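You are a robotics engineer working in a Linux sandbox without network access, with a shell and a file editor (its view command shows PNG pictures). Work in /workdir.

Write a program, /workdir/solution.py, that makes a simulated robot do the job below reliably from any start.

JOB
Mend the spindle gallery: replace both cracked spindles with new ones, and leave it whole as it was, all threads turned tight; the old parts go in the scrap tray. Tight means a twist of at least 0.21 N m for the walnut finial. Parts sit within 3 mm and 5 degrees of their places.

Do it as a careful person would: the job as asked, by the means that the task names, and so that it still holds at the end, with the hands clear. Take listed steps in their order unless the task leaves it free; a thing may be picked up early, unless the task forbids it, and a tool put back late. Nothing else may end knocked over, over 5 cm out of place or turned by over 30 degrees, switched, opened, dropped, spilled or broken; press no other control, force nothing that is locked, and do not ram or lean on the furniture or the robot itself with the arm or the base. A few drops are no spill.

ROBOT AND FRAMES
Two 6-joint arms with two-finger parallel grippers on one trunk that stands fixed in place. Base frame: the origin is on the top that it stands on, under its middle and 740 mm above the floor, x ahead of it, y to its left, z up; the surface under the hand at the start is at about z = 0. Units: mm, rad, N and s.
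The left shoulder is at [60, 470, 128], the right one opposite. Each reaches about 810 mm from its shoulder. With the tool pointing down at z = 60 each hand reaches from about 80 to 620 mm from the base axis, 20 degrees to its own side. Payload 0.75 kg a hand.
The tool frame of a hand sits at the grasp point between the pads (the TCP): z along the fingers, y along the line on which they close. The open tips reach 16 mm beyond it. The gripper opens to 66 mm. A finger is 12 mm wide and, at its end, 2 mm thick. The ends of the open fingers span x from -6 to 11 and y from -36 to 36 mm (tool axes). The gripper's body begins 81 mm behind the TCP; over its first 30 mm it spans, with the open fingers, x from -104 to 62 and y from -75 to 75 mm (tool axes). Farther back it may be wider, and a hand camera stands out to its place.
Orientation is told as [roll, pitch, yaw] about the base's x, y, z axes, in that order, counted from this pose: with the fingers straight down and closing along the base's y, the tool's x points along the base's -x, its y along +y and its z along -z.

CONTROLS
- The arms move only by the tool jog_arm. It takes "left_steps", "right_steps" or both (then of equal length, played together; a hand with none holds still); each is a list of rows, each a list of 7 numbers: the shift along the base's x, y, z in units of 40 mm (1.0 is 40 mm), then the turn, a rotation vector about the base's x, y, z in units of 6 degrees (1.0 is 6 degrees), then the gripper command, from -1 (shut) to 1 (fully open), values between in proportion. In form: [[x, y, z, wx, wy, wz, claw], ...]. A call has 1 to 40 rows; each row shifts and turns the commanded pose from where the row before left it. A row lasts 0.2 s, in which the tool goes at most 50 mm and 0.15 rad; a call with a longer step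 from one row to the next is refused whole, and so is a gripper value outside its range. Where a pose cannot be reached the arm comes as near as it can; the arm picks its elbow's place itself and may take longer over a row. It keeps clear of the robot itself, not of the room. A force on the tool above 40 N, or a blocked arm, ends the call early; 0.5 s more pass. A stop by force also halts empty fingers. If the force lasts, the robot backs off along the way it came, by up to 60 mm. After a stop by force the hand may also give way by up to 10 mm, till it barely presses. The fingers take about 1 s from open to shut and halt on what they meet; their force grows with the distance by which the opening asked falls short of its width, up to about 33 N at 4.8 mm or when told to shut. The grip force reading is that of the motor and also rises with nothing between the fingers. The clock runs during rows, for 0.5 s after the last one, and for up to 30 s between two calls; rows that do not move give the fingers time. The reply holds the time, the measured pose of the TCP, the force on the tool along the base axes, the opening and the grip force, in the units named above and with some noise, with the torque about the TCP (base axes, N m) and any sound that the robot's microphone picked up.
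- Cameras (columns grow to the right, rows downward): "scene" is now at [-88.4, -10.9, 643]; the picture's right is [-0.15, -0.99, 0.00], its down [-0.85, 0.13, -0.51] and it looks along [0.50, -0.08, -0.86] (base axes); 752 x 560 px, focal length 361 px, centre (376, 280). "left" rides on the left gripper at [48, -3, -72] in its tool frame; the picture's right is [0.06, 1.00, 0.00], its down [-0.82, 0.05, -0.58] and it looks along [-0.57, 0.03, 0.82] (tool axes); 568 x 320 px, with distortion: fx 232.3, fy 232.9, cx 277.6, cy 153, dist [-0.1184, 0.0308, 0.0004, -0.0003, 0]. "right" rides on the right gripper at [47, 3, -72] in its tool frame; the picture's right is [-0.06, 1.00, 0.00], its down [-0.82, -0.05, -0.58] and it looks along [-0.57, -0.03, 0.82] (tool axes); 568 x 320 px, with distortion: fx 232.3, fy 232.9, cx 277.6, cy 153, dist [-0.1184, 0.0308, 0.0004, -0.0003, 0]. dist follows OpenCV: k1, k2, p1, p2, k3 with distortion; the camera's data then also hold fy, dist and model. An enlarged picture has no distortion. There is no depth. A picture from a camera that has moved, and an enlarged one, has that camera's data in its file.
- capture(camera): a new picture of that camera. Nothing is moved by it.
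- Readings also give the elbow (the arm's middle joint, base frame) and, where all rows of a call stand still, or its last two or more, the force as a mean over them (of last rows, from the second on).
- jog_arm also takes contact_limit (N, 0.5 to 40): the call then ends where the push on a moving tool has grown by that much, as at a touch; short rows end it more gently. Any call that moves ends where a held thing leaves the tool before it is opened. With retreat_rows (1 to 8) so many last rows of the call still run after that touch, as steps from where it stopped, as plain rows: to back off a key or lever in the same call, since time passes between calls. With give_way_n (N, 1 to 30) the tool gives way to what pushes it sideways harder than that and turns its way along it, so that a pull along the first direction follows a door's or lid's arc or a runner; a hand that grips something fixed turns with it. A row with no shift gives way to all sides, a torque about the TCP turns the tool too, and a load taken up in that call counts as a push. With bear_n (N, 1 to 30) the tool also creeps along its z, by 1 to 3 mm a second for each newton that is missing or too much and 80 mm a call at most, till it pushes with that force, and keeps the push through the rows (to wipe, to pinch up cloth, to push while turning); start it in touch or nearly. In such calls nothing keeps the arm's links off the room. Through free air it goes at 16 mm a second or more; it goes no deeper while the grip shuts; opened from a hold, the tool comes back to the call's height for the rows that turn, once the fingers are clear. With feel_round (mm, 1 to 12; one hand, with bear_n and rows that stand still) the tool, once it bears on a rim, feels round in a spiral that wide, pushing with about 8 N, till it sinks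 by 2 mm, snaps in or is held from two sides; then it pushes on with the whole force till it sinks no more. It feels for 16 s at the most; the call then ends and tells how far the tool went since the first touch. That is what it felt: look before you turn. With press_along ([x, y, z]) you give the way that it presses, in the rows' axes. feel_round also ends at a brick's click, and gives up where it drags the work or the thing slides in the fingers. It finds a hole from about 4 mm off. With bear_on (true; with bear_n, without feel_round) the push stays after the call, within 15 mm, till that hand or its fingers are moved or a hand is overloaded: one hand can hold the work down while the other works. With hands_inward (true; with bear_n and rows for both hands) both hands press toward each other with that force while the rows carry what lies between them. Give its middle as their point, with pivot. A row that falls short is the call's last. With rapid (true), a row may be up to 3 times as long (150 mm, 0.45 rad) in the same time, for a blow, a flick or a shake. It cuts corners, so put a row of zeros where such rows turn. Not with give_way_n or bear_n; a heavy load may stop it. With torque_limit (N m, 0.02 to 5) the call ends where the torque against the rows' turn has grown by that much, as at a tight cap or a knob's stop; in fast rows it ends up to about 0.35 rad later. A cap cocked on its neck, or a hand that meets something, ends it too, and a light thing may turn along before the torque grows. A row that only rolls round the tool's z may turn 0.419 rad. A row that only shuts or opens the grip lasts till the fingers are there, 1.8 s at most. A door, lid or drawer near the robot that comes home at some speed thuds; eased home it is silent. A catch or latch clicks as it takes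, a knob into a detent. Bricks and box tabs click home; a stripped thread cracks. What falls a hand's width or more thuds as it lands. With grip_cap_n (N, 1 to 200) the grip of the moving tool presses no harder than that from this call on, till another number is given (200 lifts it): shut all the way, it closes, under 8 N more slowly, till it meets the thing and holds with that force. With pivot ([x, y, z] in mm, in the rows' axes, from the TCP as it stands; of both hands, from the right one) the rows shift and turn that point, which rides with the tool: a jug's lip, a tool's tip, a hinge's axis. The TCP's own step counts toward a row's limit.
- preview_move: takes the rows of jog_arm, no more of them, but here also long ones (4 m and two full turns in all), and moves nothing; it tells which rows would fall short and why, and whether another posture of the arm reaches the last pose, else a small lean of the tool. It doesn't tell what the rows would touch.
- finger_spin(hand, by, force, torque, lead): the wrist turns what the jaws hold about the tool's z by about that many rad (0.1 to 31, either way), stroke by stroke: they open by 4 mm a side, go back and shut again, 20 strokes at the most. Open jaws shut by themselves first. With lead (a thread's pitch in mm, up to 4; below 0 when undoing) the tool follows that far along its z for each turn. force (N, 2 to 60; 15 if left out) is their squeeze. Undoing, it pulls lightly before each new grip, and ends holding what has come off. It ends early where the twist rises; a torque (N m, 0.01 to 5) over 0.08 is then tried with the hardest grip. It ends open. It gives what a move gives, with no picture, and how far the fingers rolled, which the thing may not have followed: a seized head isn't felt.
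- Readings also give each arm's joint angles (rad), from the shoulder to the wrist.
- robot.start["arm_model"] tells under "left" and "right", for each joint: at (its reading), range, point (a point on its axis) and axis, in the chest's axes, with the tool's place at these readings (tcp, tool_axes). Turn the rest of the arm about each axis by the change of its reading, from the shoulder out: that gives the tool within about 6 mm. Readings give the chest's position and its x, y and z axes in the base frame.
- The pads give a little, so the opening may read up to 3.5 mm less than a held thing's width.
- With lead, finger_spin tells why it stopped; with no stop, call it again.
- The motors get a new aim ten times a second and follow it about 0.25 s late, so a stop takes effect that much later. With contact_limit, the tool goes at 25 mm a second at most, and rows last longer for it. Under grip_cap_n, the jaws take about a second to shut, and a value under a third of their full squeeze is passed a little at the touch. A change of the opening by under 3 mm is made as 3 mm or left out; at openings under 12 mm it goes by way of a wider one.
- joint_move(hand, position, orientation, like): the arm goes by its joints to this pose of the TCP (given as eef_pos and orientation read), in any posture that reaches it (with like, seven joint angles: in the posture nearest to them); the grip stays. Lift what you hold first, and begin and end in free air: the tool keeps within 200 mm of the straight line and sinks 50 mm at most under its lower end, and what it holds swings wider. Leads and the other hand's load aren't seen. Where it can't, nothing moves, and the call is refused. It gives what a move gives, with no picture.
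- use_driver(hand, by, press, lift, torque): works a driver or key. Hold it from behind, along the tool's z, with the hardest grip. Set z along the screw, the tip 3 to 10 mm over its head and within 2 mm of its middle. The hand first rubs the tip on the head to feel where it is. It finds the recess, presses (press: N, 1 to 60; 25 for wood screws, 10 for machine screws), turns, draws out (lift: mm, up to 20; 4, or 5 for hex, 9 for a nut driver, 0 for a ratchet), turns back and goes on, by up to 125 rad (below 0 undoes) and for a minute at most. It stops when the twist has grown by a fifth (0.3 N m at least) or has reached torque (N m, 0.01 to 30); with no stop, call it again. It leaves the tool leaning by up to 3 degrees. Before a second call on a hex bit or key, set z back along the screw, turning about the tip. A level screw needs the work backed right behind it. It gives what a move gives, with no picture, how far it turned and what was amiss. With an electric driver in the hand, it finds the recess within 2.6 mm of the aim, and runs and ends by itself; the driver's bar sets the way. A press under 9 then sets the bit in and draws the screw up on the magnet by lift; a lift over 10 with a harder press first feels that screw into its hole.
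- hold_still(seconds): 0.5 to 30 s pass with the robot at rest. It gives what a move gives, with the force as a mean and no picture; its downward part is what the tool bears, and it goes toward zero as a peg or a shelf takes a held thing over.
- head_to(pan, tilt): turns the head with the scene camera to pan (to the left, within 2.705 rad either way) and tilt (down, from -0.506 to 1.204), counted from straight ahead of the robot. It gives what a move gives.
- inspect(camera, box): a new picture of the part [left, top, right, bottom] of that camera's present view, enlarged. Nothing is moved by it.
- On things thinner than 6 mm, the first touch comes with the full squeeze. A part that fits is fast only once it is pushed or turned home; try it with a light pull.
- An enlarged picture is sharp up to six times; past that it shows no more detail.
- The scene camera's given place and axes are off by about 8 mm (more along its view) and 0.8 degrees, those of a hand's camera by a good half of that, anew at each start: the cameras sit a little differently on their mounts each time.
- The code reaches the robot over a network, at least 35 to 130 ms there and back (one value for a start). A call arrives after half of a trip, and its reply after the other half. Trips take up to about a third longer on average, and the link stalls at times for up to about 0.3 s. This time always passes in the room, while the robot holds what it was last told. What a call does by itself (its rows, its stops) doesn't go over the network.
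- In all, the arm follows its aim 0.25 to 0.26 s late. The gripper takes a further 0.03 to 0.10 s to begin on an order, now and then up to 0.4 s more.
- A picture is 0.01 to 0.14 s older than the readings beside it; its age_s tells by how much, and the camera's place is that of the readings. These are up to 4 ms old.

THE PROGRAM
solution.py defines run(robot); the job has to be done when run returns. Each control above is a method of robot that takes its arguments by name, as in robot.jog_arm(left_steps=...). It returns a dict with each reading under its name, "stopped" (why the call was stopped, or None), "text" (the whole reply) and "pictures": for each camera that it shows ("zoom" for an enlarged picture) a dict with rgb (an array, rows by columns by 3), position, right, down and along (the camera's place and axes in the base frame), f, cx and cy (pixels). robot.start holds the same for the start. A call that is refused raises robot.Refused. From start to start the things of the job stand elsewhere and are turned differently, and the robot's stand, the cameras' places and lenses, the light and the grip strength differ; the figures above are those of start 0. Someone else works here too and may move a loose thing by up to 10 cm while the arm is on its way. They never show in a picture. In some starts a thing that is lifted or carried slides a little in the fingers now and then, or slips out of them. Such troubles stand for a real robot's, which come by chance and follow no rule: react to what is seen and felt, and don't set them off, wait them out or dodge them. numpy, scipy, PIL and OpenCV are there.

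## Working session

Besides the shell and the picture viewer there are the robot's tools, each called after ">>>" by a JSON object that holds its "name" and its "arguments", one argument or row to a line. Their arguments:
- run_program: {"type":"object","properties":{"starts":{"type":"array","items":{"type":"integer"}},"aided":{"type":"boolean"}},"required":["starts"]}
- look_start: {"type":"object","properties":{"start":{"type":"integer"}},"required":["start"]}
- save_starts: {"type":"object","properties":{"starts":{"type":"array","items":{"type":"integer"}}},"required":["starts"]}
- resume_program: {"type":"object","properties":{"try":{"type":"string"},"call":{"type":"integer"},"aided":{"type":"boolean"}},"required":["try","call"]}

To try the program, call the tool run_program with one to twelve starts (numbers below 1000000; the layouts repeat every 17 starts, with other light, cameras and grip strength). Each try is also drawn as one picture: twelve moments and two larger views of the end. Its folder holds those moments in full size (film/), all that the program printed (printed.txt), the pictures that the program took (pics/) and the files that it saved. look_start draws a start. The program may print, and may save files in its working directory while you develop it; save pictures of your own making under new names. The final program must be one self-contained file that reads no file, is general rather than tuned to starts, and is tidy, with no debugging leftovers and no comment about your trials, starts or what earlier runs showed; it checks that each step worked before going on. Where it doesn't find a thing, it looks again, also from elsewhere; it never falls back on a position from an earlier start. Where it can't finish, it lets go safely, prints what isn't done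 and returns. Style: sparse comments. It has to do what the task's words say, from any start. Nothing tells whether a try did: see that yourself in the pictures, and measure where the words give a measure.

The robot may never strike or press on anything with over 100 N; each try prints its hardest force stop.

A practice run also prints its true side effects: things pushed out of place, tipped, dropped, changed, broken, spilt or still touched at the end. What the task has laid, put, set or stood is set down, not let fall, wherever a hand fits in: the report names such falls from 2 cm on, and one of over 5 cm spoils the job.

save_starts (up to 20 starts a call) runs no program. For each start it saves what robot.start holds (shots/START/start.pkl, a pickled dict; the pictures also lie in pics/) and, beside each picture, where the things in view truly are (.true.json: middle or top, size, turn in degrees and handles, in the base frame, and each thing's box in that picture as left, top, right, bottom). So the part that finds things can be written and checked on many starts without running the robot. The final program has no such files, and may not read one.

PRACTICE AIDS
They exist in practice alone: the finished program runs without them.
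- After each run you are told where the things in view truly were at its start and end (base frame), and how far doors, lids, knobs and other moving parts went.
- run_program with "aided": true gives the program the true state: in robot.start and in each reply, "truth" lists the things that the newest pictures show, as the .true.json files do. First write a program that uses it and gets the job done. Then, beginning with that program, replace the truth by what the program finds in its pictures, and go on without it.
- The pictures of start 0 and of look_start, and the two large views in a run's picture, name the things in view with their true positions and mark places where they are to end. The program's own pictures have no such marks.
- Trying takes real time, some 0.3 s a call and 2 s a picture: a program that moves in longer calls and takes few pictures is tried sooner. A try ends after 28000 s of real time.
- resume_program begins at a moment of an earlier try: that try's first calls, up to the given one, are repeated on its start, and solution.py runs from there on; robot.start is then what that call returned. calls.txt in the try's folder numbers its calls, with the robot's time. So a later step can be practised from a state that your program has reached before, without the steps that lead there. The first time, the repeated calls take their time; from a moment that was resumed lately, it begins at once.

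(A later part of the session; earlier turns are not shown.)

```bash
cd /workdir; cat src/b_vision.py
```

```text
# ---------------------------------------------------------------- pictures

class Node:
    """A frame that may ride on another one and may carry shapes."""

    def __init__(self, name, T=None, shapes=(), parent=None):
        self.name, self.shapes, self.parent = name, list(shapes), parent
        self.T = np.eye(4) if T is None else T

    @property
    def world(self):
        return self.T if self.parent is None else self.parent.world @ self.T

    @property
    def at(self):
        return self.world[:3, 3].copy()

    def chain(self):
        return [self] + (self.parent.chain() if self.parent else [])

    def attach(self, parent, world=None):
        world = self.world if world is None else world
        self.parent, self.T = parent, world if parent is None else inv(parent.world) @ world

    def basis(self):
        """The small motion, in base axes, that each of the node's six parameters makes."""
        return np.eye(6) if self.parent is None else np.kron(np.eye(2), self.parent.world[:3, :3])

    def nudge(self, d):
        self.T = pose(self.T[:3, 3] + d[:3], turn(d[3:]) @ self.T[:3, :3])

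    def distance(self, P):
        local = apply(inv(self.world), P)
        return np.min([shape.distance(local) for shape in self.shapes], axis=0)


def spread(shift, tilt=0.0, yaw=0.0, height=None):
    """Covariance of a node's pose: mm and degrees."""
    s = np.array([shift, shift, shift if height is None else height, tilt * DEG, tilt * DEG, yaw * DEG])
    return np.diag(s ** 2)


def flat(shift, yaw=0.0):
    return spread(shift, 0, yaw, 0)


class Belief:
    """The joint covariance of all nodes whose pose is uncertain."""

    def __init__(self):
        self.nodes, self.cov = [], np.zeros((0, 0))

    def block(self, node):
        i = 6 * self.nodes.index(node)
        return slice(i, i + 6)

    def loosen(self, node, cov):
        if node not in self.nodes:
            self.nodes, self.cov = self.nodes + [node], np.pad(self.cov, (0, 6))
        self.cov[self.block(node), self.block(node)] += cov

    def fix(self, node):
        if node in self.nodes:
            self.cov = np.delete(np.delete(self.cov, self.block(node), 0), self.block(node), 1)
            self.nodes = [n for n in self.nodes if n is not node]

    def reset(self, node, cov):
        self.fix(node)
        self.loosen(node, cov)

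    def save(self):
        return self.nodes, self.cov.copy(), [dict(vars(n)) for n in self.nodes]

    def restore(self, saved):
        self.nodes, self.cov = saved[0], saved[1].copy()
        for node, state in zip(self.nodes, saved[2]):
            vars(node).update(state)
            node.nudge(np.zeros(6))


def camera_pose(pic):
    axes = np.array([pic["right"], pic["down"], pic["along"]]).T
    return pose(pic["position"], Rotation.from_matrix(axes).as_matrix())


class View:
    """A picture, with the node of the camera that took it."""

    def __init__(self, pic, camera):
        self.camera, self.rgb = camera, np.asarray(pic["rgb"])
        self.f = np.array([pic["f"], pic.get("fy", pic["f"])])
        self.c = np.array([pic["cx"], pic["cy"]]) - 0.5
        self.dist = np.array(pic.get("dist", np.zeros(5)), float)
        self.size = np.array(self.rgb.shape[1::-1])
        self.smooth = cv2.GaussianBlur(self.rgb.astype(np.float32), (0, 0), 0.7)
        r, g, b = cv2.split(self.smooth)
        self.grey = (r + g + b) / 3
        self.planes = np.dstack([self.grey, 1.2 * (r - b), 1.5 * (r - g)])
        self.blind = np.zeros(self.grey.shape, bool)
        self._relief = {}

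    def pixel(self, Q):
        """Pixels of points given in the camera's axes."""
        xy = Q[..., :2] / np.maximum(Q[..., 2:], 1.0)
        if self.dist.any():
            k1, k2, p1, p2, k3 = self.dist
            x, y = xy[..., 0], xy[..., 1]
            r2 = np.minimum(x * x + y * y, 4.0)
            k = 1 + r2 * (k1 + r2 * (k2 + r2 * k3))
            xy = np.stack([x * k + 2 * p1 * x * y + p2 * (r2 + 2 * x * x),
                           y * k + p1 * (r2 + 2 * y * y) + 2 * p2 * x * y], -1)
        return xy * self.f + self.c

    def project(self, P):
        return self.pixel(apply(inv(self.camera.world), P))

    def on_plane(self, uv, z):
        K = np.array([[self.f[0], 0, self.c[0]], [0, self.f[1], self.c[1]], [0, 0, 1]])
        xy = cv2.undistortPoints(np.array(uv, float).reshape(-1, 1, 2), K, self.dist)[:, 0]
        C = self.camera.world
        d = np.c_[xy, np.ones(len(xy))] @ C[:3, :3].T
        return C[:3, 3] + d * ((z - C[2, 3]) / d[:, 2:])

    def sees(self, uv, margin=2):
        ok = ((uv >= margin) & (uv <= self.size - 1 - margin)).all(-1)
        u, v = np.moveaxis(np.clip(uv, 0, self.size - 1).round().astype(int), -1, 0)
        return ok & ~self.blind[v, u]

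    def cover(self, polygon, margin=3):
        """Mark a polygon of pixels as hidden by the robot."""
        mask = np.zeros(self.blind.shape, np.uint8)
        cv2.fillPoly(mask, [np.clip(polygon, -2e4, 2e4).round().astype(np.int32)], 1)
        self.blind |= cv2.dilate(mask, np.ones((2 * margin + 1,) * 2, np.uint8)) > 0

    def cover_hull(self, P):
        Q = apply(inv(self.camera.world), P)
        if (Q[:, 2] > 30).sum() > 2:
            self.cover(cv2.convexHull(self.pixel(Q[Q[:, 2] > 30]).astype(np.float32))[:, 0])

    @staticmethod
    def read(img, uv):
        line = uv.reshape(-1, 2).astype(np.float32)
        maps = np.pad(line, ((0, -len(line) % 512 or 512), (0, 0))).reshape(-1, 512, 2)
        out = cv2.remap(img, maps, None, cv2.INTER_LINEAR, borderMode=cv2.BORDER_REPLICATE)
        return out.reshape(-1, *img.shape[2:])[:len(line)].reshape(uv.shape[:-1] + img.shape[2:])

    def tint(self, name):
        """How well each pixel has a colour, 0 to 1, judged against the grey bench top."""
        uv = self.project(grid(np.arange(80, 480, 10.0), np.arange(-380, 380, 10.0), [0.0]))
        top = self.read(self.smooth, uv[self.sees(uv)]) + 4
        top = top[(np.ptp(top, axis=1) < 0.3 * top.max(1, initial=0)) & (top.min(1, initial=255) > 50)]
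        r, g, b = cv2.split(np.log((self.smooth + 4) / (np.median(top, 0) if len(top) > 20 else 130)).astype(np.float32))
        red = ramp(r - 2 * g + b, 0.3, 0.5)
        wood = ramp(r - b, 0.18, 0.35) * (1 - red) * ramp(r, -1.6, -1.2)
        return {"red": red, "wood": wood, "pale": ramp(g, -0.3, 0.15) * (1 - wood) * (1 - red),
                "grey": ramp(g, -0.9, -0.6) * (1 - wood) * (1 - red)}[name]

    def relief(self, blur):
        """Edge strength, 0 to 1, for eight edge directions, spread over blur pixels."""
        if blur not in self._relief:
            scale = 1 / (cv2.GaussianBlur(self.grey, (0, 0), 2) + 25)[..., None]
            gx, gy = (cv2.Sobel(self.planes, cv2.CV_32F, *o, scale=0.125) * scale for o in ((1, 0), (0, 1)))
            xx, xy, yy = (gx * gx).sum(2), (gx * gy).sum(2), (gy * gy).sum(2)
            size, angle = np.sqrt(xx + yy), 0.5 * np.arctan2(2 * xy, xx - yy)
            size = size ** 2 / (size ** 2 + 0.08 ** 2) * ~self.blind
            disc = cv2.getStructuringElement(cv2.MORPH_ELLIPSE, (2 * int(blur / 2) + 1,) * 2)
            self._relief[blur] = np.array([
                cv2.GaussianBlur(cv2.dilate((size * np.cos(angle - k * np.pi / 8) ** 12).astype(np.float32), disc),
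                                 (0, 0), 0.6 * blur) for k in range(8)])
        return self._relief[blur]


def hidden(P, eye, things):
    out = np.zeros(len(P), bool)
    for thing in things:
        back = inv(thing.world)
        local, e = apply(back, P), apply(back, eye)
        for shape in thing.shapes:
            out |= shape.hides(local, e)
    return out


class Outline:
    """The visible edge points of some things in one view."""

    def __init__(self, view, things, blockers=(), spacing=5.0):
        self.view, self.things = view, things
        eye = view.camera.at
        parts = [(np.zeros((0, 3)),) * 3 + (np.zeros(0, int),)]
        for k, thing in enumerate(things):
            e = apply(inv(thing.world), eye)
            for shape in thing.shapes:
                step = np.clip(spacing * np.linalg.norm(e - shape.c) / view.f[0], 1.0, 12)
                parts += [(P, D, N, np.full(len(P), k)) for P, D, N in shape.edges(e, step)]
        self.P, self.D, self.N, self.owner = (np.concatenate(a) for a in zip(*parts))
        W = self.placed(self.P)
        self.keep(view.sees(view.project(W)) & (apply(inv(view.camera.world), W)[:, 2] > 20))
        self.keep(~hidden(self.placed(self.P), eye, list(things) + [b for b in blockers if b not in things]))
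        uv = view.project(self.placed(self.P))
        along = view.project(self.placed(self.P + 0.1 * self.D)) - uv
        self.normal = unit(along)[:, ::-1] * [1, -1]
        out = ((view.project(self.placed(self.P + 0.1 * self.N)) - uv) * self.normal).sum(1)
        self.normal[out < 0] *= -1

    def keep(self, mask):
        self.P, self.D, self.N, self.owner = self.P[mask], self.D[mask], self.N[mask], self.owner[mask]

    def placed(self, P):
        W = np.zeros_like(P)
        for k, thing in enumerate(self.things):
            W[self.owner == k] = apply(thing.world, P[self.owner == k])
        return W

    def jacobian(self, free):
        """Change of each point's pixel place with the six small motions of each free node."""
        W = self.placed(self.P)
        uv = self.view.project(W)
        G = np.stack([(self.view.project(W + 0.01 * e) - uv) / 0.01 for e in np.eye(3)], -1)
        J = np.zeros((len(W), 2, 6 * len(free)))
        for i, node in enumerate(free):
            sign = np.array([node in t.chain() for t in self.things], float)[self.owner]
            sign = sign - (node in self.view.camera.chain())
            if sign.any():
                motion = np.concatenate([G, np.cross((W - node.at)[:, None], G)], 2)
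                J[..., 6 * i:6 * i + 6] = motion @ node.basis() * sign[:, None, None]
        return uv, J

    def search(self, uv, reach):
        """Offset along the normal to the likeliest edge, and how clear that edge is."""
        if not len(uv):
            return np.zeros(0), np.zeros(0)
        s = np.arange(-np.ceil(2 * reach + 3), np.ceil(2 * reach + 3) + 0.1, 0.5)
        line = uv[:, None] + s[:, None] * self.normal[:, None]
        side = self.normal[:, None, ::-1] * [1, -1]
        prof = sum(View.read(self.view.planes, line + k * side) for k in (-1.5, 0, 1.5)) / 3
        level = cv2.blur(np.ascontiguousarray(prof[..., 0]), (13, 1))[:, 1:-1] + 25
        raw = np.linalg.norm(prof[:, 2:] - prof[:, :-2], axis=2)
        g = raw / level * self.view.sees(line[:, 1:-1], 1)
        peak = (raw[:, 1:-1] > raw[:, :-2]) & (raw[:, 1:-1] >= raw[:, 2:])
        clear = g[:, 1:-1] ** 2 / (g[:, 1:-1] ** 2 + 0.06 ** 2) * peak
        k = (clear * np.exp(-0.5 * (s[2:-2] / (reach + 0.5)) ** 2)).argmax(1)
        n = np.arange(len(uv))
        a, b, c = raw[n, k], raw[n, k + 1], raw[n, k + 2]
        return s[k + 2] + 0.25 * np.clip((a - c) / np.minimum(a - 2 * b + c, -1e-6), -1, 1), clear[n, k]


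class Fit:
    """Updates the belief so that the things' edges lie on the pictures' edges."""

    def __init__(self, belief, views, things, blockers=(), coarse=True):
        self.views, self.things, self.blockers, self.free = views, things, blockers, belief.nodes
        scale = np.sqrt(np.diag(belief.cov)) + 1e-9
        w, v = np.linalg.eigh(belief.cov / np.outer(scale, scale))
        self.root = scale[:, None] * (v * np.sqrt(np.maximum(w, 0)))[:, w > 1e-9]
        self.z = np.zeros(self.root.shape[1])
        if coarse:
            self.seek()
        belief.cov = self.root @ np.linalg.inv(self.refine()) @ self.root.T
        self.surprise = float(np.linalg.norm(self.z))

    def outlines(self, spacing):
        return [Outline(v, self.things, self.blockers, spacing) for v in self.views]

    def step(self, dz):
        self.z = self.z + dz
        for node, d in zip(self.free, (self.root @ dz).reshape(-1, 6)):
            node.nudge(d)

    def seek(self):
        """Random search over those few directions of the belief that move the edges most."""
        rng = np.random.default_rng(0)
        axes = None
        for _ in range(7):
            lines = [(o,) + o.jacobian(self.free) for o in self.outlines(9.0) if len(o.P)]
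            if not lines:
                return
            if axes is None:
                A = np.concatenate([J.reshape(-1, J.shape[2]) for _, _, J in lines]) @ self.root
                w, v = np.linalg.eigh(A.T @ A / len(A))
                axes = v[:, w >= min(0.1, w[-1])]
                cov = 1.2 * np.eye(axes.shape[1])
            Z = rng.multivariate_normal(np.zeros(len(cov)), cov, 700, method="eigh")
            score, count, widest = 0.0, 0, 0.0
            for o, uv, J in lines:
                moves = np.einsum("pij,sj->spi", J @ (self.root @ axes), Z, optimize=True)
                width = np.sqrt(np.quantile(((moves * o.normal).sum(2) ** 2).mean(0), 0.65))
                widest = max(widest, width)
                maps = o.view.relief(2 ** int(np.clip(np.log2(0.4 * width + 1e-6) + 0.5, 0, 4)))
                k = np.round(np.arctan2(o.normal[:, 1], o.normal[:, 0]) * 8 / np.pi).astype(int) % 8
                q = uv + moves
                u, v = np.moveaxis(np.clip(q, 0, o.view.size - 1).round().astype(int), -1, 0)
                score, count = score + np.where(o.view.sees(q), maps[k, v, u], 0.15).sum(1), count + len(uv)
            if widest < 1.5:
                return
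            best = Z[np.argsort(0.002 * ((Z + self.z @ axes) ** 2).sum(1) - score / count)[:35]]
            self.step(axes @ best[:12].mean(0))
            cov = 0.85 * np.atleast_2d(np.cov(best.T)) + 0.1 * cov

    def refine(self):
        for reach in (4.0, 2.5, 1.5, 1.0):
            lines = self.outlines(5.0)
            for _ in range(2):
                rows = []
                for o in lines:
                    uv, J = o.jacobian(self.free)
                    rows.append(((J * o.normal[..., None]).sum(1) @ self.root, *o.search(uv, reach), o.owner))
                A, r, clear, self.owner = (np.concatenate(a) for a in zip(*rows))
                dz = 0 * self.z
                for _ in range(4):
                    w = clear / (1 + ((r - A @ dz) / (0.6 * reach)) ** 2) ** 2 / 1.5 ** 2
                    H = (A.T * w) @ A + np.eye(len(dz))
                    dz = np.linalg.solve(H, (A.T * w) @ r - self.z)
                self.step(dz)
        per_mm = np.concatenate([o.view.f[0] / np.linalg.norm(o.placed(o.P) - o.view.camera.at, axis=1) for o in lines])
        self.hits = (np.abs(r - A @ dz) < np.maximum(1.2, 0.55 * per_mm)) & (clear > 0.2)
        return H

    def support(self, *things):
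        """Number of the things' edge points that were found, and their share of those expected."""
        mine = np.isin(self.owner, [self.things.index(t) for t in things or self.things])
        return int(self.hits[mine].sum()), float(self.hits[mine].sum() / max(1, mine.sum()))

    def agrees(self, thing, least=0.5):
        """Whether the pictures show as much of this thing as they should."""
        hits = self.hits[self.owner == self.things.index(thing)]
        return hits.sum() + 5 >= least * len(hits)


def sweep(view, patch, colour, centres, yaws, count=4):
    """The likeliest poses on the bench for a flat four-cornered patch of this colour."""
    patch, tint, maps = np.array(patch, float), view.tint(colour), view.relief(4)
    a, b = grid(np.linspace(0.1, 0.9, 5), np.linspace(0.2, 0.8, 3)).T
    inner = patch[0] + np.outer(a, patch[1] - patch[0]) + np.outer(b, patch[3] - patch[0])
    uv = view.project(centres + UP * patch[:, 2].mean())
    centres = centres[view.sees(uv) & (view.read(cv2.blur(tint, (7, 7)), uv) > 0.25)]
    found = []
    for yaw in yaws:
        T = pose(yaw=yaw)
        inside = view.read(tint, view.project(centres[:, None] + apply(T, inner))).mean(1)
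        c, inside = centres[inside > 0.45], inside[inside > 0.45]
        corners = view.project(c[:, None] + apply(T, patch))
        side = np.roll(corners, -1, 1) - corners
        q = corners[:, :, None] + side[:, :, None] * np.linspace(0.08, 0.92, 7)[:, None]
        k = np.round(np.arctan2(side[..., 0], -side[..., 1]) * 8 / np.pi).astype(int)[..., None] % 8
        u, v = np.moveaxis(np.clip(q, 0, view.size - 1).round().astype(int), -1, 0)
        edges = np.where(view.sees(q), maps[k, v, u], 0.25).mean(2)
        score = np.sqrt(inside) * (edges + 0.1).prod(1) ** 0.25
        found += [(score[i], c[i], yaw) for i in np.argsort(-score)[:12]]
    best = []
    for _, c, yaw in sorted(found, key=lambda f: -f[0]):
        if all(np.linalg.norm(c - T[:3, 3]) > 20 or abs(wrap(yaw - yaw_of(T))) > 0.3 for T in best):
            best.append(pose(c, yaw=yaw))
    return best[:count]
```

```bash
cd /workdir; cat src/c_arm.py src/d_find.py
```

```text
# ---------------------------------------------------------------- arms

JOINTS = [0, 1, 3, 4, 5, 6]
OPEN_WIDTH, WRIST_REACH, INWARD_LIMIT = 66.0, 594.0, 1.342
STIFFNESS = np.array([100, 95, 250, 45, 45, 10.0])


class Hand(Node):
    """The true tool frame. Its parameters are the errors of the joint readings."""

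    def __init__(self, arm):
        super().__init__(arm.side + " hand")
        self.arm, self.error = arm, np.zeros(6)

    def basis(self):
        return self.arm.forward(self.arm.q + self.error, True)[1]

    def nudge(self, d):
        self.error = self.error + d
        self.T = self.arm.forward(self.arm.q + self.error)


class Arm:
    """One arm. Its poses are true ones: the readings, plus joint errors that the cameras measure.

    Each joint trails its command by a sag, plus or minus a friction band according to the way it moves.
    """

    def __init__(self, robot, side, belief):
        self.robot, self.side, self.belief = robot, side, belief
        start = robot.start
        model, chest = start["arm_model"][side], np.array(start["chest position"], float)
        self.q0, self.limits = np.array(model["at"])[JOINTS], np.array(model["range"])[JOINTS]
        self.limits[0, 1] = min(self.limits[0, 1], INWARD_LIMIT)
        self.points, self.axes = np.array(model["point"])[JOINTS] + chest, unit(np.array(model["axis"])[JOINTS])
        self.tool0 = pose(model["tcp"] + chest, Rotation.from_matrix(np.array(model["tool_axes"]).T).as_matrix())
        self.shoulder, self.spin = self.points[1], np.sign(self.axes[5] @ self.tool0[:3, 2])
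        self.bias, self.friction = np.zeros(6), np.ones(6)
        self.doubt = np.tile(np.diag([0.005, 0.2]) ** 2, (6, 1, 1))
        self.claw, self.load = 1.0, 0.0
        self.hand, self.q = Hand(self), self.q0
        belief.loosen(self.hand, np.diag(np.array([1.0, 1.2, 1.5, 2.0, 2.0, 2.0]) * DEG) ** 2)
        self.take(start)
        self.command, self.adrift = self.aim(self.q), True
        self.lens = inv(self.read) @ camera_pose(start["pictures"][side])
        self.camera = Node(side + " camera", self.lens.copy(), parent=self.hand)
        belief.loosen(self.camera, spread(5, 0.45, 0.45))

    @property
    def error(self):
        return self.hand.error

    @property
    def twist(self):
        """The wrist's angle about the tool's z."""
        return self.spin * self.q[5]

    def forward(self, q, jacobian=False, links=6):
        T, axes, points = np.eye(4), [], []
        for a, p, d in zip(self.axes[:links], self.points, q - self.q0):
            axes.append(T[:3, :3] @ a)
            points.append(apply(T, p))
            R = turn(a * d)
            T = T @ pose(p - R @ p, R)
        T = T @ self.tool0 if links == 6 else T
        if jacobian:
            return T, np.vstack([np.cross(axes, T[:3, 3] - points).T, np.transpose(axes)])
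        return T

    def seed(self, T):
        """Joint angles near this pose, with the elbow up and the wrist unflipped."""
        d = T[:3, 3] - 200 * T[:3, 2] - self.shoulder
        azimuth = np.arctan2(d[1], d[0])
        x, y, z = T[:3, 2] @ turn(UP * azimuth)
        q = np.array([azimuth * self.axes[0, 2], 0.3, 1.2, 0, np.arctan2(-z, x), 0])
        F = self.forward(q, True)
        q[5] = F[1][3:, 5] @ rotvec(T[:3, :3] @ F[0][:3, :3].T)
        return q

    def inverse(self, T, q=None):
        q = self.seed(T) if q is None else q
        for _ in range(40):
            F, J = self.forward(q, True)
            e = np.r_[T[:3, 3] - F[:3, 3], 200 * rotvec(T[:3, :3] @ F[:3, :3].T)]
            if np.abs(e).max() < 0.005:
                break
            J[3:] *= 200
            d = np.linalg.solve(J.T @ J + 4 * np.eye(6), J.T @ e)
            q = q + d * min(1, 0.4 / np.abs(d).max())
        return q

    def solve(self, T, spare=0.0):
        """The joint readings for this pose, or None unless it is within reach with so many mm to spare."""
        if np.linalg.norm(T[:3, 3] - 200 * T[:3, 2] - self.shoulder) > WRIST_REACH - spare / 2:
            return None
        q = self.inverse(T)
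        if np.linalg.norm(self.forward(q)[:3, 3] - T[:3, 3]) > 1:
            return None
        q = q - self.error
        q[5] = wrap(q[5])
        return q if self.margin(q) > 0.015 + spare / 400 else None

    def margin(self, q):
        """How far the nearest joint is from a limit or from an awkward posture."""
        return min((q - self.limits[:, 0]).min(), (self.limits[:, 1] - q).min(), q[1] + 0.95, q[2] - 0.15, q[4] - 0.15)

    def azimuth(self, p):
        return np.arctan2(p[1] - self.shoulder[1], p[0] - self.shoulder[0])

    def parts(self, q=None, width=None):
        """Point clouds of the hand's parts, the forearm and the upper arm."""
        q = (self.q if q is None else q) + self.error
        T = self.forward(q)
        elbow = self.forward(q, links=2)
        ends = [apply(T, [0, 0, -200]), apply(elbow, self.points[2]), self.shoulder + 0.0]
        ends[2] = 0.4 * ends[1] + 0.6 * ends[2]
        ball = 45 * np.vstack([np.eye(3), -np.eye(3)])
        links = [(np.linspace(a, b, 7)[:, None] + ball).reshape(-1, 3) for a, b in zip(ends, ends[1:])]
        return [apply(T, P) for P in hand_parts(round(self.width if width is None else width))] + links

    def take(self, reply):
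        s = self.side
        R = Rotation.from_euler("xyz", reply[s + "_orientation"]).as_matrix() @ np.diag([-1.0, 1, -1])
        self.read = pose(reply[s + "_eef_pos"], R)
        q = self.inverse(self.read, np.array(reply[s + "_joint angles"])[JOINTS])
        moved = np.abs(q - self.q)
        self.belief.loosen(self.hand, np.diag(0.003 ** 2 * (moved + moved[1:3].sum()) + 0.0005 ** 2))
        self.q, self.width = q, reply[s + "_width"]
        self.force = np.array(reply.get(s + "_mean force", reply[s + "_force"]))
        self.torque = np.array(reply[s + "_torque"])
        self.hand.T = self.forward(self.q + self.error)

    def lag(self, q):
        """Each joint's sag under gravity and its friction band, in rad, and the Jacobian."""
        T, J = self.forward(q, True)
        hand = np.cross(J[3:].T, 200 * T[:3, 2])[:, 2] / 100
        wrist = J[2] / 100 - hand
        camera = np.cross(J[3:].T, T[:3, 0])[:, 2]
        sag = [0, 5.4, 1.5, 0, 0, 0] * wrist + [0, 1.8, 0.3, 3, 1.8, 0] * hand + [0, 2.5, -2, -2, -2, 0] * camera
        band = np.array([1.7, 5.8 + 3.0 * abs(wrist[1] + 0.35 * hand[1]), 4.3, 1.8, 4.5, 1.2])
        return sag * 1e-3, band * 1e-3, J

    def aim(self, q, way=0.0, push=(0, 0, 0)):
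        """The command under which the joints, moving that way, read q while the hand pushes with that force."""
        sag, band, J = self.lag(q)
        return self.forward(q + sag + way * band * self.friction + self.bias + J[:3].T @ (push + UP * self.load) / 1000 / STIFFNESS)

    def anchor(self):
        """Make the command exactly known again, in free air."""
        if self.adrift:
            self.command = self.aim(self.q)
            angles = Rotation.from_matrix(self.command[:3, :3] @ np.diag([-1.0, 1, -1])).as_euler("xyz")
            try:
                self.take(self.robot.joint_move(hand=self.side, position=self.command[:3, 3].tolist(),
                                                orientation=angles.tolist(), like=np.insert(self.q, 2, 0).tolist()))
                self.adrift = False
            except self.robot.Refused:
                pass

    def rows_to(self, T):
        d, w = T[:3, 3] - self.command[:3, 3], rotvec(T[:3, :3] @ self.command[:3, :3].T)
        n = int(max(1, np.ceil(np.linalg.norm(d) / 48), np.ceil(np.linalg.norm(w) / 0.145)))
        self.command = T
        return [[*(d / n / 40), *(w / n / (6 * DEG)), self.claw]] * n

    def still(self, count):
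        return [[0] * 6 + [self.claw]] * count

    def jog(self, rows, **options):
        """Gives the reason for a stop, or None."""
        for i in range(0, len(rows), 40):
            reply = self.robot.jog_arm(**{self.side + "_steps": rows[i:i + 40]}, **options)
            self.take(reply)
            stopped = reply["stopped"] or ("out of reach" if "out of reach" in reply["text"] else None)
            if stopped:
                self.command, self.adrift = self.aim(self.q), True
            if self.load and self.claw == -1 and self.width < 3:
                raise Trouble(f"the {self.side} hand has lost its load")
            if stopped:
                break
        return stopped

    def play(self, path, push=(0, 0, 0), learn=True, **options):
        """Run through these joint readings, leading each joint by its friction; then let the friction go slack."""
        rows, last, way, before = [], self.q, np.zeros(6), self.q
        for q in path:
            going = (np.sign(q - last) == way) | (np.abs(q - last) > 0.0012)
            way, last = np.where(going, np.sign(q - last), way), np.where(going, q, last)
            rows += self.rows_to(self.aim(last, way, push))
        rows += self.still(3)
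        rows += self.rows_to(self.aim(last, 0.0, push))
        stopped = self.jog(rows + self.still(1), **options)
        self.doubt += np.diag([0.0007, 0.01]) ** 2 + np.diag([0.003, 0.02]) ** 2 * np.abs(self.q - before).sum()
        if learn and not stopped:
            self.learn(last, way)
        return stopped

    def learn(self, q, way):
        """Correct each joint's offset and friction by how far it ended from q, moving that way."""
        band = self.lag(q)[1]
        for j in np.flatnonzero(way):
            h = np.array([1.0, way[j] * band[j]])
            gain = self.doubt[j] @ h / (h @ self.doubt[j] @ h + 0.002 ** 2)
            bias, friction = np.array([self.bias[j], self.friction[j]]) + gain * (q[j] - self.q[j])
            self.bias[j], self.friction[j] = np.clip(bias, -0.03, 0.03), np.clip(friction, 0.4, 2.0)
            self.doubt[j] -= np.outer(gain, h @ self.doubt[j])

    def line(self, A, B, q, step, last_step):
        """Joint readings along a straight line, slowing down at its end."""
        d = B[:3, 3] - A[:3, 3]
        w = rotvec(B[:3, :3] @ A[:3, :3].T)
        length = max(np.linalg.norm(d), 300 * np.linalg.norm(w), 1e-6)
        left, size = [0.0], min(step, last_step)
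        while left[-1] + 1.3 * size < length:
            left.append(left[-1] + size)
            size = min(step, size * 1.7)
        path = []
        for s in 1 - np.array(left[::-1]) / length:
            q = self.inverse(pose(A[:3, 3] + s * d, turn(s * w) @ A[:3, :3]), q + self.error) - self.error
            path.append(q)
        return path

    def move(self, *goals, step=12.0, **options):
        path, A = [self.q], self.hand.T
        for B in goals:
            path += self.line(A, B, path[-1], step, 2.0 if B is goals[-1] else step / 2)
            A = B
        return self.play(path[1:], **options)

    def swing(self, *goals, **options):
        """Through these joint readings on straight lines in joint space."""
        path = [self.q]
        for q in goals:
            a = path[-1]
            n = max(1, int(np.ceil((np.abs(q - a) / [0.07, 0.07, 0.1, 0.11, 0.11, 0.12]).max())))
            s = np.arange(1, n + 1) / n if q is not goals[-1] else np.r_[np.arange(1, n) / n, 1 - 0.45 / n, 1 - 0.15 / n, 1]
            path += [a + k * (q - a) for k in s]
        return self.play(path[1:], **options)

    def home(self, T, tolerance=0.7, step=6.0):
        """Go to T, and correct by the readings till the hand is that near."""
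        for _ in range(6):
            miss = self.hand.at - T[:3, 3]
            if np.hypot(*miss[:2]) < tolerance and abs(miss[2]) < 1.5 * tolerance + 0.3 and \
                    np.linalg.norm(rotvec(self.hand.T[:3, :3] @ T[:3, :3].T)) < 0.008 * tolerance + 0.002:
                break
            stopped = self.move(T, step=step)
            if stopped:
                raise Trouble(f"the {self.side} hand was stopped: {stopped}")

    def touch_down(self, depth):
        """Sink in short steps till something bears the hand. Tells whether that was within this depth."""
        start = self.hand.T
        while start[2, 3] - self.hand.at[2] < depth:
            z = self.hand.at[2]
            if self.move(shifted(start, UP * (z - start[2, 3] - 4)), step=1.5, learn=False) or z - self.hand.at[2] < 0.9:
                return True
        return False

    def press(self, force):
        """Bear down with this force where the hand stands, through the joints' own softness."""
        goal, start = self.aim(self.q, 0.0, -UP * force), self.command
        d, w = goal[:3, 3] - start[:3, 3], rotvec(goal[:3, :3] @ start[:3, :3].T)
        rows = [self.rows_to(pose(start[:3, 3] + k * d, turn(k * w) @ start[:3, :3]))[0] for k in np.arange(1, 6) / 5]
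        return self.jog(rows + self.still(1))

    def roll(self, angle, step=0.14, **options):
        """Turn about the tool's z."""
        n = int(np.ceil(abs(angle) / step))
        z = self.command[:3, 2]
        self.command = self.command @ pose(yaw=angle)
        return self.jog([[0, 0, 0, *(z * angle / n / (6 * DEG)), self.claw]] * n + self.still(2), **options)

    def grip(self, width, **options):
        """Ask for this opening; 0 shuts."""
        self.claw = float(np.clip(2 * width / OPEN_WIDTH - 1, -1, 1))
        self.jog(self.still(2), **options)
        return self.width


# ---------------------------------------------------------------- the bench

class Bench:
    """What stands where, kept up to date by the cameras; and the arms' ways between those things."""

    def __init__(self, robot):
        self.robot, self.belief = robot, Belief()
        self.arms = self.left, self.right = [Arm(robot, side, self.belief) for side in ("left", "right")]
        self.head = Node("head")
        self.eye = Node("scene camera", parent=self.head)
        self.belief.loosen(self.eye, spread(9, 0.9, 0.9))
        self.stand = Node("stand", shapes=STAND)
        self.base = Node("gallery", shapes=BASE)
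        self.rail = Node("handrail", pose(UP * RAIL_SEAT), RAIL, self.base)
        self.finial = Node("finial", pose(UP * RAIL_TOP), FINIAL, self.base)
        self.spindles = {x: Node("spindle", pose((x, 0, BASE_TOP - TENON)), SPINDLE, self.base) for x in SLOTS}
        self.holder, self.tray = Node("holder", shapes=HOLDER), Node("scrap tray", shapes=TRAY)
        self.leaflet = Node("leaflet", shapes=LEAFLET)
        self.parts = [self.rail, self.finial, *self.spindles.values()]
        self.placed = [self.stand]

    def group(self, thing):
        """The thing with all that rides on it."""
        return [thing] + [p for p in self.parts if thing in p.chain()[1:]]

    def things(self):
        known = self.placed + [arm.hand for arm in self.arms]
        return self.placed + [p for p in self.parts if p.chain()[-1] in known and p not in self.placed]

    def other(self, arm):
        return self.left if arm is self.right else self.right

    def held(self, arm):
        return [p for p in self.parts if p.parent is arm.hand]

    # ------------------------------------------------------------ seeing

    def view(self, arm=None, around=None, pic=None):
        """A picture from this hand's camera, or else the scene camera; enlarged around some points."""
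        name, camera = (arm.side, arm.camera) if arm else ("scene", self.eye)
        if around is not None:
            whole = arm.whole if arm else self.whole
            uv = whole.project(around)
            low, high = np.clip(uv.min(0), 0, whole.size), np.clip(uv.max(0), 0, whole.size)
            half = whole.size / 2 * np.clip(((high - low) / whole.size).max(), 1 / 6, 1)
            middle = np.clip((low + high) / 2, half, whole.size - half)
            box = [int(v) for v in np.r_[middle - half, middle + half].round()]
            pic = self.robot.inspect(camera=name, box=box)["pictures"]["zoom"]
            nominal = arm.read @ arm.lens if arm else self.head.T
            camera = Node("zoom", inv(nominal) @ camera_pose(pic), parent=camera)
        elif pic is None:
            pic = self.robot.capture(camera=name)["pictures"][name]
        view = View(pic, camera)
        if around is None and not arm:
            self.head.T, self.whole = camera_pose(pic), view
        for other in self.arms:
            if other is not arm:
                for P in other.parts():
                    view.cover_hull(P)
        for side in (1, -1) if arm else ():
            near, far = (view.project(apply(arm.hand.T, finger_corners(arm.width, side, n))) for n in (38, 60))
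            out = unit(view.project(apply(arm.hand.T, [0, 60 * side, -10])) - view.project(apply(arm.hand.T, [0, 0, -10])))
            down = unit(far[4] - near[3])
            view.cover(np.vstack([near[0] + 3000 * out + 600 * down, near[:4], far[4], far[4] + 3000 * down]))
        return view

    def fit(self, views, things, least=0.6, coarse=True):
        """Fit the things to the views; undo it, and give None, unless that share of their edges is found."""
        saved = self.belief.save()
        fit = Fit(self.belief, views, things, [t for t in self.things() if t is not self.stand], coarse)
        count, share = fit.support()
        if count >= 20 and share >= least:
            return fit
        self.belief.restore(saved)
        return None

    def find_fingers(self, arm, pic):
        """Measure where the hand's camera sits, from the fingertips in its picture."""
        arm.whole = View(pic, arm.camera)
        tips = Node("fingers", None, [Wire(finger_corners(arm.width, side)) for side in (1, -1)], arm.hand)
        return self.fit([arm.whole], [tips], 0.8)

    def search(self, thing, view, patch, colour, centres, yaws, least=0.6):
        """Find a thing that stands on the bench anywhere among these places."""
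        start, old = self.belief.save(), thing.T
        best, best_score = None, 0.0
        for T in sweep(view, patch, colour, centres, yaws):
            thing.T = T
            self.belief.reset(thing, flat(12, 4))
            fit = self.fit([view], self.group(thing), least)
            score = fit.support()[1] if fit else 0.0
            if score > best_score:
                best, best_score = self.belief.save(), score
            self.belief.restore(start)
            if score > 0.85:
                break
        thing.T = old
        if best:
            self.belief.restore(best)
            self.placed = [t for t in self.placed if t is not thing] + [thing]
        return best is not None

    # ------------------------------------------------------------ moving

    def clearance(self, arm, q, width=None, ignore=()):
        """Least distance of the arm, and of what it holds, from everything else."""
        held = [top for part in self.held(arm) for top in self.group(part)]
        T = arm.forward(q + arm.error) @ inv(arm.hand.T)
        *parts, upper = [apply(T @ p.world, surface(p)) for p in held if p not in ignore] + arm.parts(q, width)
        P = np.vstack(parts + [upper])
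        gap = min(P[:, 2].min() + (10 if ignore else 0), cdist(P, np.vstack(self.other(arm).parts())).min() - 10)
        for thing in self.things():
            if thing not in held and thing not in ignore:
                near = P[:-len(upper)] if thing is self.stand else P[np.linalg.norm(P - thing.at, axis=1) < radius(thing) + min(gap, 60)]
                gap = min(gap, thing.distance(near).min(initial=np.inf))
        return min(gap, 60.0)

    def route_gap(self, arm, route):
        """By how much a route through these joint readings keeps the wanted distance, or fails to."""
        path = np.vstack([np.linspace(a, b, int((np.abs(b - a) / [0.03, 0.03, 0.04, 0.08, 0.08, 0.12]).max()) + 2)
                          for a, b in zip(route, route[1:])])
        far = [np.abs(path - q) @ [400, 400, 300, 100, 150, 50] for q in (route[0], route[-1])]
        ends = [self.clearance(arm, q) for q in (route[0], route[-1])]
        wanted = np.minimum(30, np.minimum(*(e - 2 + 0.15 * d for e, d in zip(ends, far))))
        worst = np.inf
        for i in np.random.default_rng(0).permutation(len(path)):
            worst = min(worst, self.clearance(arm, path[i]) - wanted[i])
            if worst < -15:
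                break
        return worst

    def travel(self, arm, T):
        """Take the hand to a pose in free air, over whatever is in the way."""
        goal = arm.solve(T)
        if goal is None:
            raise Trouble(f"the {arm.side} hand cannot reach {T[:3, 3].round()}")
        rng = np.random.default_rng(0)
        best, best_gap = None, -np.inf
        for n in range(60):
            route = [arm.q, goal]
            if n:
                rise = 0.12 * n if n < 4 else rng.uniform(0.05, 0.6)
                vias = [q + [0, -rise, 0.45 * rise, 0, 0, 0] + (n >= 4) * rng.normal(0, 0.12, 6) for q in route]
                vias[0][5], vias[1][5] = arm.q[5], goal[5]
                if min(arm.margin(q) for q in vias) < min(0, arm.margin(arm.q)):
                    continue
                route = [arm.q, *vias, goal]
            gap = self.route_gap(arm, route)
            if gap > best_gap:
                best, best_gap = route, gap
            if gap >= 0:
                break
        if best_gap < -15:
            raise Trouble(f"the {arm.side} hand has no free way to {T[:3, 3].round()}")
        stopped = arm.swing(*best[1:])
        if stopped:
            raise Trouble(f"the {arm.side} arm was stopped on its way: {stopped}")
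        arm.anchor()

    def park(self, arm):
        side = np.sign(arm.shoulder[1])
        T = tool_pose([320, 430 * side, 320], -0.2 * side)
        if np.linalg.norm(arm.hand.at - T[:3, 3]) > 30:
            self.travel(arm, T)


def surface(thing):
    """Points on a part that a hand carries."""
    shape = thing.shapes[0]
    if isinstance(shape, Box):
        return shape.c + shape.h * grid(np.linspace(-1, 1, 21), (-1, 1), (-1, 1))
    return np.array([r * heading(a) + z * UP for r, z in shape.rz for a in np.arange(6) * np.pi / 3])


def radius(thing):
    """A sphere of this size about the thing's origin holds it."""
    return {"spindle": 120, "finial": 40, "leaflet": 360}.get(thing.name, 180)
```

```bash
cd /workdir; cat src/e_hand.py
```

```text
# ---------------------------------------------------------------- handling

WEIGHT = {"finial": 0.15, "handrail": 1.2, "spindle": 0.15, "gallery": 4.6}
PAD_MIDDLE = 2.5


def in_fingers(part, shift, tilt, twist=0.0):
    """Covariance of a held part that may shift, and turn about the grasp point."""
    lever = np.eye(6)
    lever[:3, 3:] = np.cross(np.eye(3), part.T[:3, 3]).T
    return lever @ np.diag(np.array([shift, 0.5, shift, 0.5 * DEG, tilt * DEG, twist * DEG]) ** 2) @ lever.T


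def grasp_at(p, yaw, lean=0.0):
    return tool_pose(p, yaw, lean) @ pose([-PAD_MIDDLE, 0, 0])


def upright_at(in_hand, p, yaw):
    """The tool pose, with this yaw, that holds a round part upright at p."""
    back = inv(in_hand)
    return pose(p, yaw=yaw - tool_yaw(back)) @ back


def turns(first, step=15):
    """All yaws, the nearest to the first one first."""
    return [first + a * DEG for a in sorted(range(-180, 180, step), key=abs)]


class Handler(Bench):
    """Looking, taking and placing."""

    def look(self, arm, thing, zoom=None, more=()):
        """Measure a thing, and what the hand holds, with the hand's camera."""
        root, held = thing.chain()[-1], self.held(arm)
        things = [t for t in self.group(root) if t.shapes and t not in held] + held
        views = [self.view(arm)] + ([] if zoom is None else [self.view(arm, zoom)]) + list(more)
        for wide in (False, True):
            saved = self.belief.save()
            if root in self.placed:
                self.belief.loosen(root, flat(7, 3) if wide else flat(0.3, 0.1))
            if wide:
                self.belief.loosen(arm.hand, np.eye(6) * 0.006 ** 2)
                for part in held:
                    self.belief.loosen(part, in_fingers(part, 4, 5, 0.5))
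            fit = self.fit(views, things, 0.5)
            fit and print("   agree", *["%s %d/%.2f" % (t.name[:4], *fit.support(t)) for t in [thing] + held])  #D
            if fit and all(fit.agrees(t) for t in [thing] + held):
                return fit
            self.belief.restore(saved)
        return None

    def find(self, arm, thing, zoom=None, more=()):
        if not self.look(arm, thing, zoom, more):
            raise Trouble(f"the {thing.name} is not where it was")

    def above(self, arm, T, height):
        """T raised by this height, leaning as much as the reach needs."""
        out = heading(arm.azimuth(T[:3, 3]))
        foot = ([(T @ part.T)[:3, 3] for part in self.held(arm)] + [T[:3, 3]])[0]
        for lean in np.arange(0, 40, 3) * DEG:
            for axis in (np.cross(out, UP), out, -out):
                high = pose(foot + UP * height, turn(axis * lean)) @ shifted(T, -foot)
                if arm.solve(high, 8) is not None:
                    return high
        raise Trouble(f"the {arm.side} hand cannot get above {T[:3, 3].round()}")

    def choose(self, arm, options, tool, width, ignore, rise=25.0, enough=10.0):
        """The first option whose tool pose is within reach and has room; else the one with the most room."""
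        best, most = None, 1.0
        for option in options:
            T = tool(*option)
            q = arm.solve(T, 12)
            if q is not None and abs(q[5]) < 2.8 and arm.solve(shifted(T, UP * rise), 12) is not None:
                room = self.clearance(arm, q, width, ignore)
                if room >= enough:
                    return option
                if room > most:
                    best, most = option, room
        if best is None:
            raise OutOfReach(f"the {arm.side} hand has no room or no reach there")
        return best

    def settle(self, arm, thing, goal, tolerance, zoom=None):
        """Correct the hand till the camera sees it at the pose that goal() gives."""
        for _ in range(3):
            self.find(arm, thing, zoom)
            miss = arm.hand.at - goal()[:3, 3]
            arm.home(goal(), tolerance)
            print("   miss", miss, arm.hand.at - goal()[:3, 3])  #D
            if np.linalg.norm(miss) < 3 * tolerance:
                break

    def reach_for(self, arm, part, grasp, width, tolerance=1.0, rise=30.0):
        arm.grip(width)
        self.travel(arm, self.above(arm, grasp(), 100))
        self.find(arm, part)
        arm.home(self.above(arm, grasp(), rise + 8), 2.0, 12.0)
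        self.find(arm, part)
        arm.move(shifted(grasp(), UP * (rise - 8)), grasp(), step=5.0)
        self.settle(arm, part, grasp, tolerance)

    def shut_on(self, arm, part, size):
        width = arm.grip(0)
        if not size - 5 < width < size + 2:
            arm.grip(size + 18)
            raise Trouble(f"the fingers closed to {width:.0f} mm at the {part.name}")

    def own(self, arm, part):
        """From now on the part rides in this hand."""
        root = part.chain()[-1]
        if root in self.placed:
            self.belief.loosen(root, flat(1, 0.5))
        part.attach(arm.hand)
        self.placed = [t for t in self.placed if t is not part]
        self.belief.reset(part, in_fingers(part, 1.0, 1.5, 0.7 * (part is self.rail)))
        arm.load = WEIGHT[part.name]

    def let_go(self, arm, part, width, parent, T):
        arm.press(0)
        arm.grip(width)
        self.disown(arm, part, parent, T)

    def disown(self, arm, part, parent, T):
        part.parent, part.T, arm.load = parent, T, 0.0
        self.belief.fix(part)
        if parent is None:
            self.placed = self.placed + [part]
        self.belief.loosen(part.chain()[-1], flat(1.5, 0.7 * (part is not self.finial or parent is not None)))

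    def lift(self, arm, height):
        start = arm.hand.T
        steps = [shifted(start, UP * min(height, 28))] + [self.above(arm, start, height)] * (height > 28)
        arm.move(*steps, step=3.0 if height < 50 else 6.0, learn=False)

    def room_map(self, heights, things):
        """For places on the bench, the distance to the things that reach up to these heights."""
        xs, ys = np.arange(-100, 700, 5.0), np.arange(-600, 600, 5.0)
        cells = grid(xs, ys, [0.0])
        gaps = np.min([t.distance(cells + UP * z) for t in things for z in heights], axis=0)
        room = 5 * cv2.distanceTransform((gaps > 3).reshape(len(xs), -1).astype(np.uint8), cv2.DIST_L2, 5)
        return lambda P: View.read(room, np.stack([P[..., 1] - ys[0], P[..., 0] - xs[0]], -1) / 5)

    def free_spots(self, arm, part, reserved=()):
        """Poses for a part on bare bench top within this arm's reach, the best first."""
        things = [t for t in self.placed if t is not part] + list(reserved)
        low, tall = self.room_map((5, 20), things), self.room_map((80, 125), things)
        long = part is self.rail
        foot = grid(np.linspace(-150, 150, 21), (-16, 16), [0.0]) if long else np.zeros((0, 3))
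        foot = np.vstack([foot, grid((-20, 20), (-40, 0, 40), [0.0])])
        body = grid(np.linspace(-95, 95, 5), np.linspace(-75, 75, 5), [0.0])
        centres = grid(np.arange(70, 520, 10.0), np.arange(-400, 400, 10.0), [0.0])
        out = (centres - arm.shoulder)[:, :2]
        reach = np.linalg.norm(out, axis=1)
        centres = centres[(reach > 220) & (reach < 510) & (out[:, 0] > reach * np.cos(INWARD_LIMIT - 0.08))]
        found = []
        for yaw in np.arange(0, 180, 10 if long else 30) * DEG:
            P, Q = (centres[:, None] + apply(pose(yaw=yaw), points) for points in (foot, body))
            room = np.minimum(low(P).min(1), tall(Q).min(1) + 5)
            uv = self.plain.project(np.hstack([P, Q]))
            bare = (self.plain.read(self.bare, uv) / 255 * self.plain.sees(uv)).mean(1)
            cost = 0.3 * np.linalg.norm(centres - self.base.at, axis=1) - 6 * np.minimum(room, 45) - 600 * bare
            found += [(c, p, yaw) for c, p, r, g in zip(cost, centres, room, bare) if r > 14 and g > 0.6]
        return [pose(p, yaw=yaw) for _, p, yaw in sorted(found, key=lambda f: f[0])[:150]]

    def spot_for(self, arm, part, in_hand, reserved=()):
        """Where this arm can lay down a part that it holds that way."""
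        options = [(spot @ pose(yaw=k * np.pi),) for spot in self.free_spots(arm, part, reserved) for k in (0, 1)]
        return self.choose(arm, options, lambda T: T @ inv(in_hand), 55, [part], 25, 15)[0]

    def put_aside(self, arm, part, reserved=()):
        spot = self.spot_for(arm, part, part.T, reserved)
        print("   spot", spot[:3, 3], yaw_of(spot) / DEG)  #D
        self.travel(arm, self.above(arm, spot @ inv(part.T), 40))
        self.belief.loosen(part, in_fingers(part, 2, 2))
        self.find(arm, part)
        arm.home(shifted(spot @ inv(part.T), UP * 18), 1.5)
        touched = arm.touch_down(35)
        print("   down", part.at)  #D
        if not touched or part.at[2] > 14:
            raise Trouble(f"the {part.name} does not come down on the bench")
        self.let_go(arm, part, 54, None, pose(part.at * [1, 1, 0], yaw=yaw_of(part.world)))
        self.belief.loosen(arm.hand, np.diag([0, 0.006, 0.006, 0, 0, 0]) ** 2)
        self.lift(arm, 45)
        self.find(arm, part)
```

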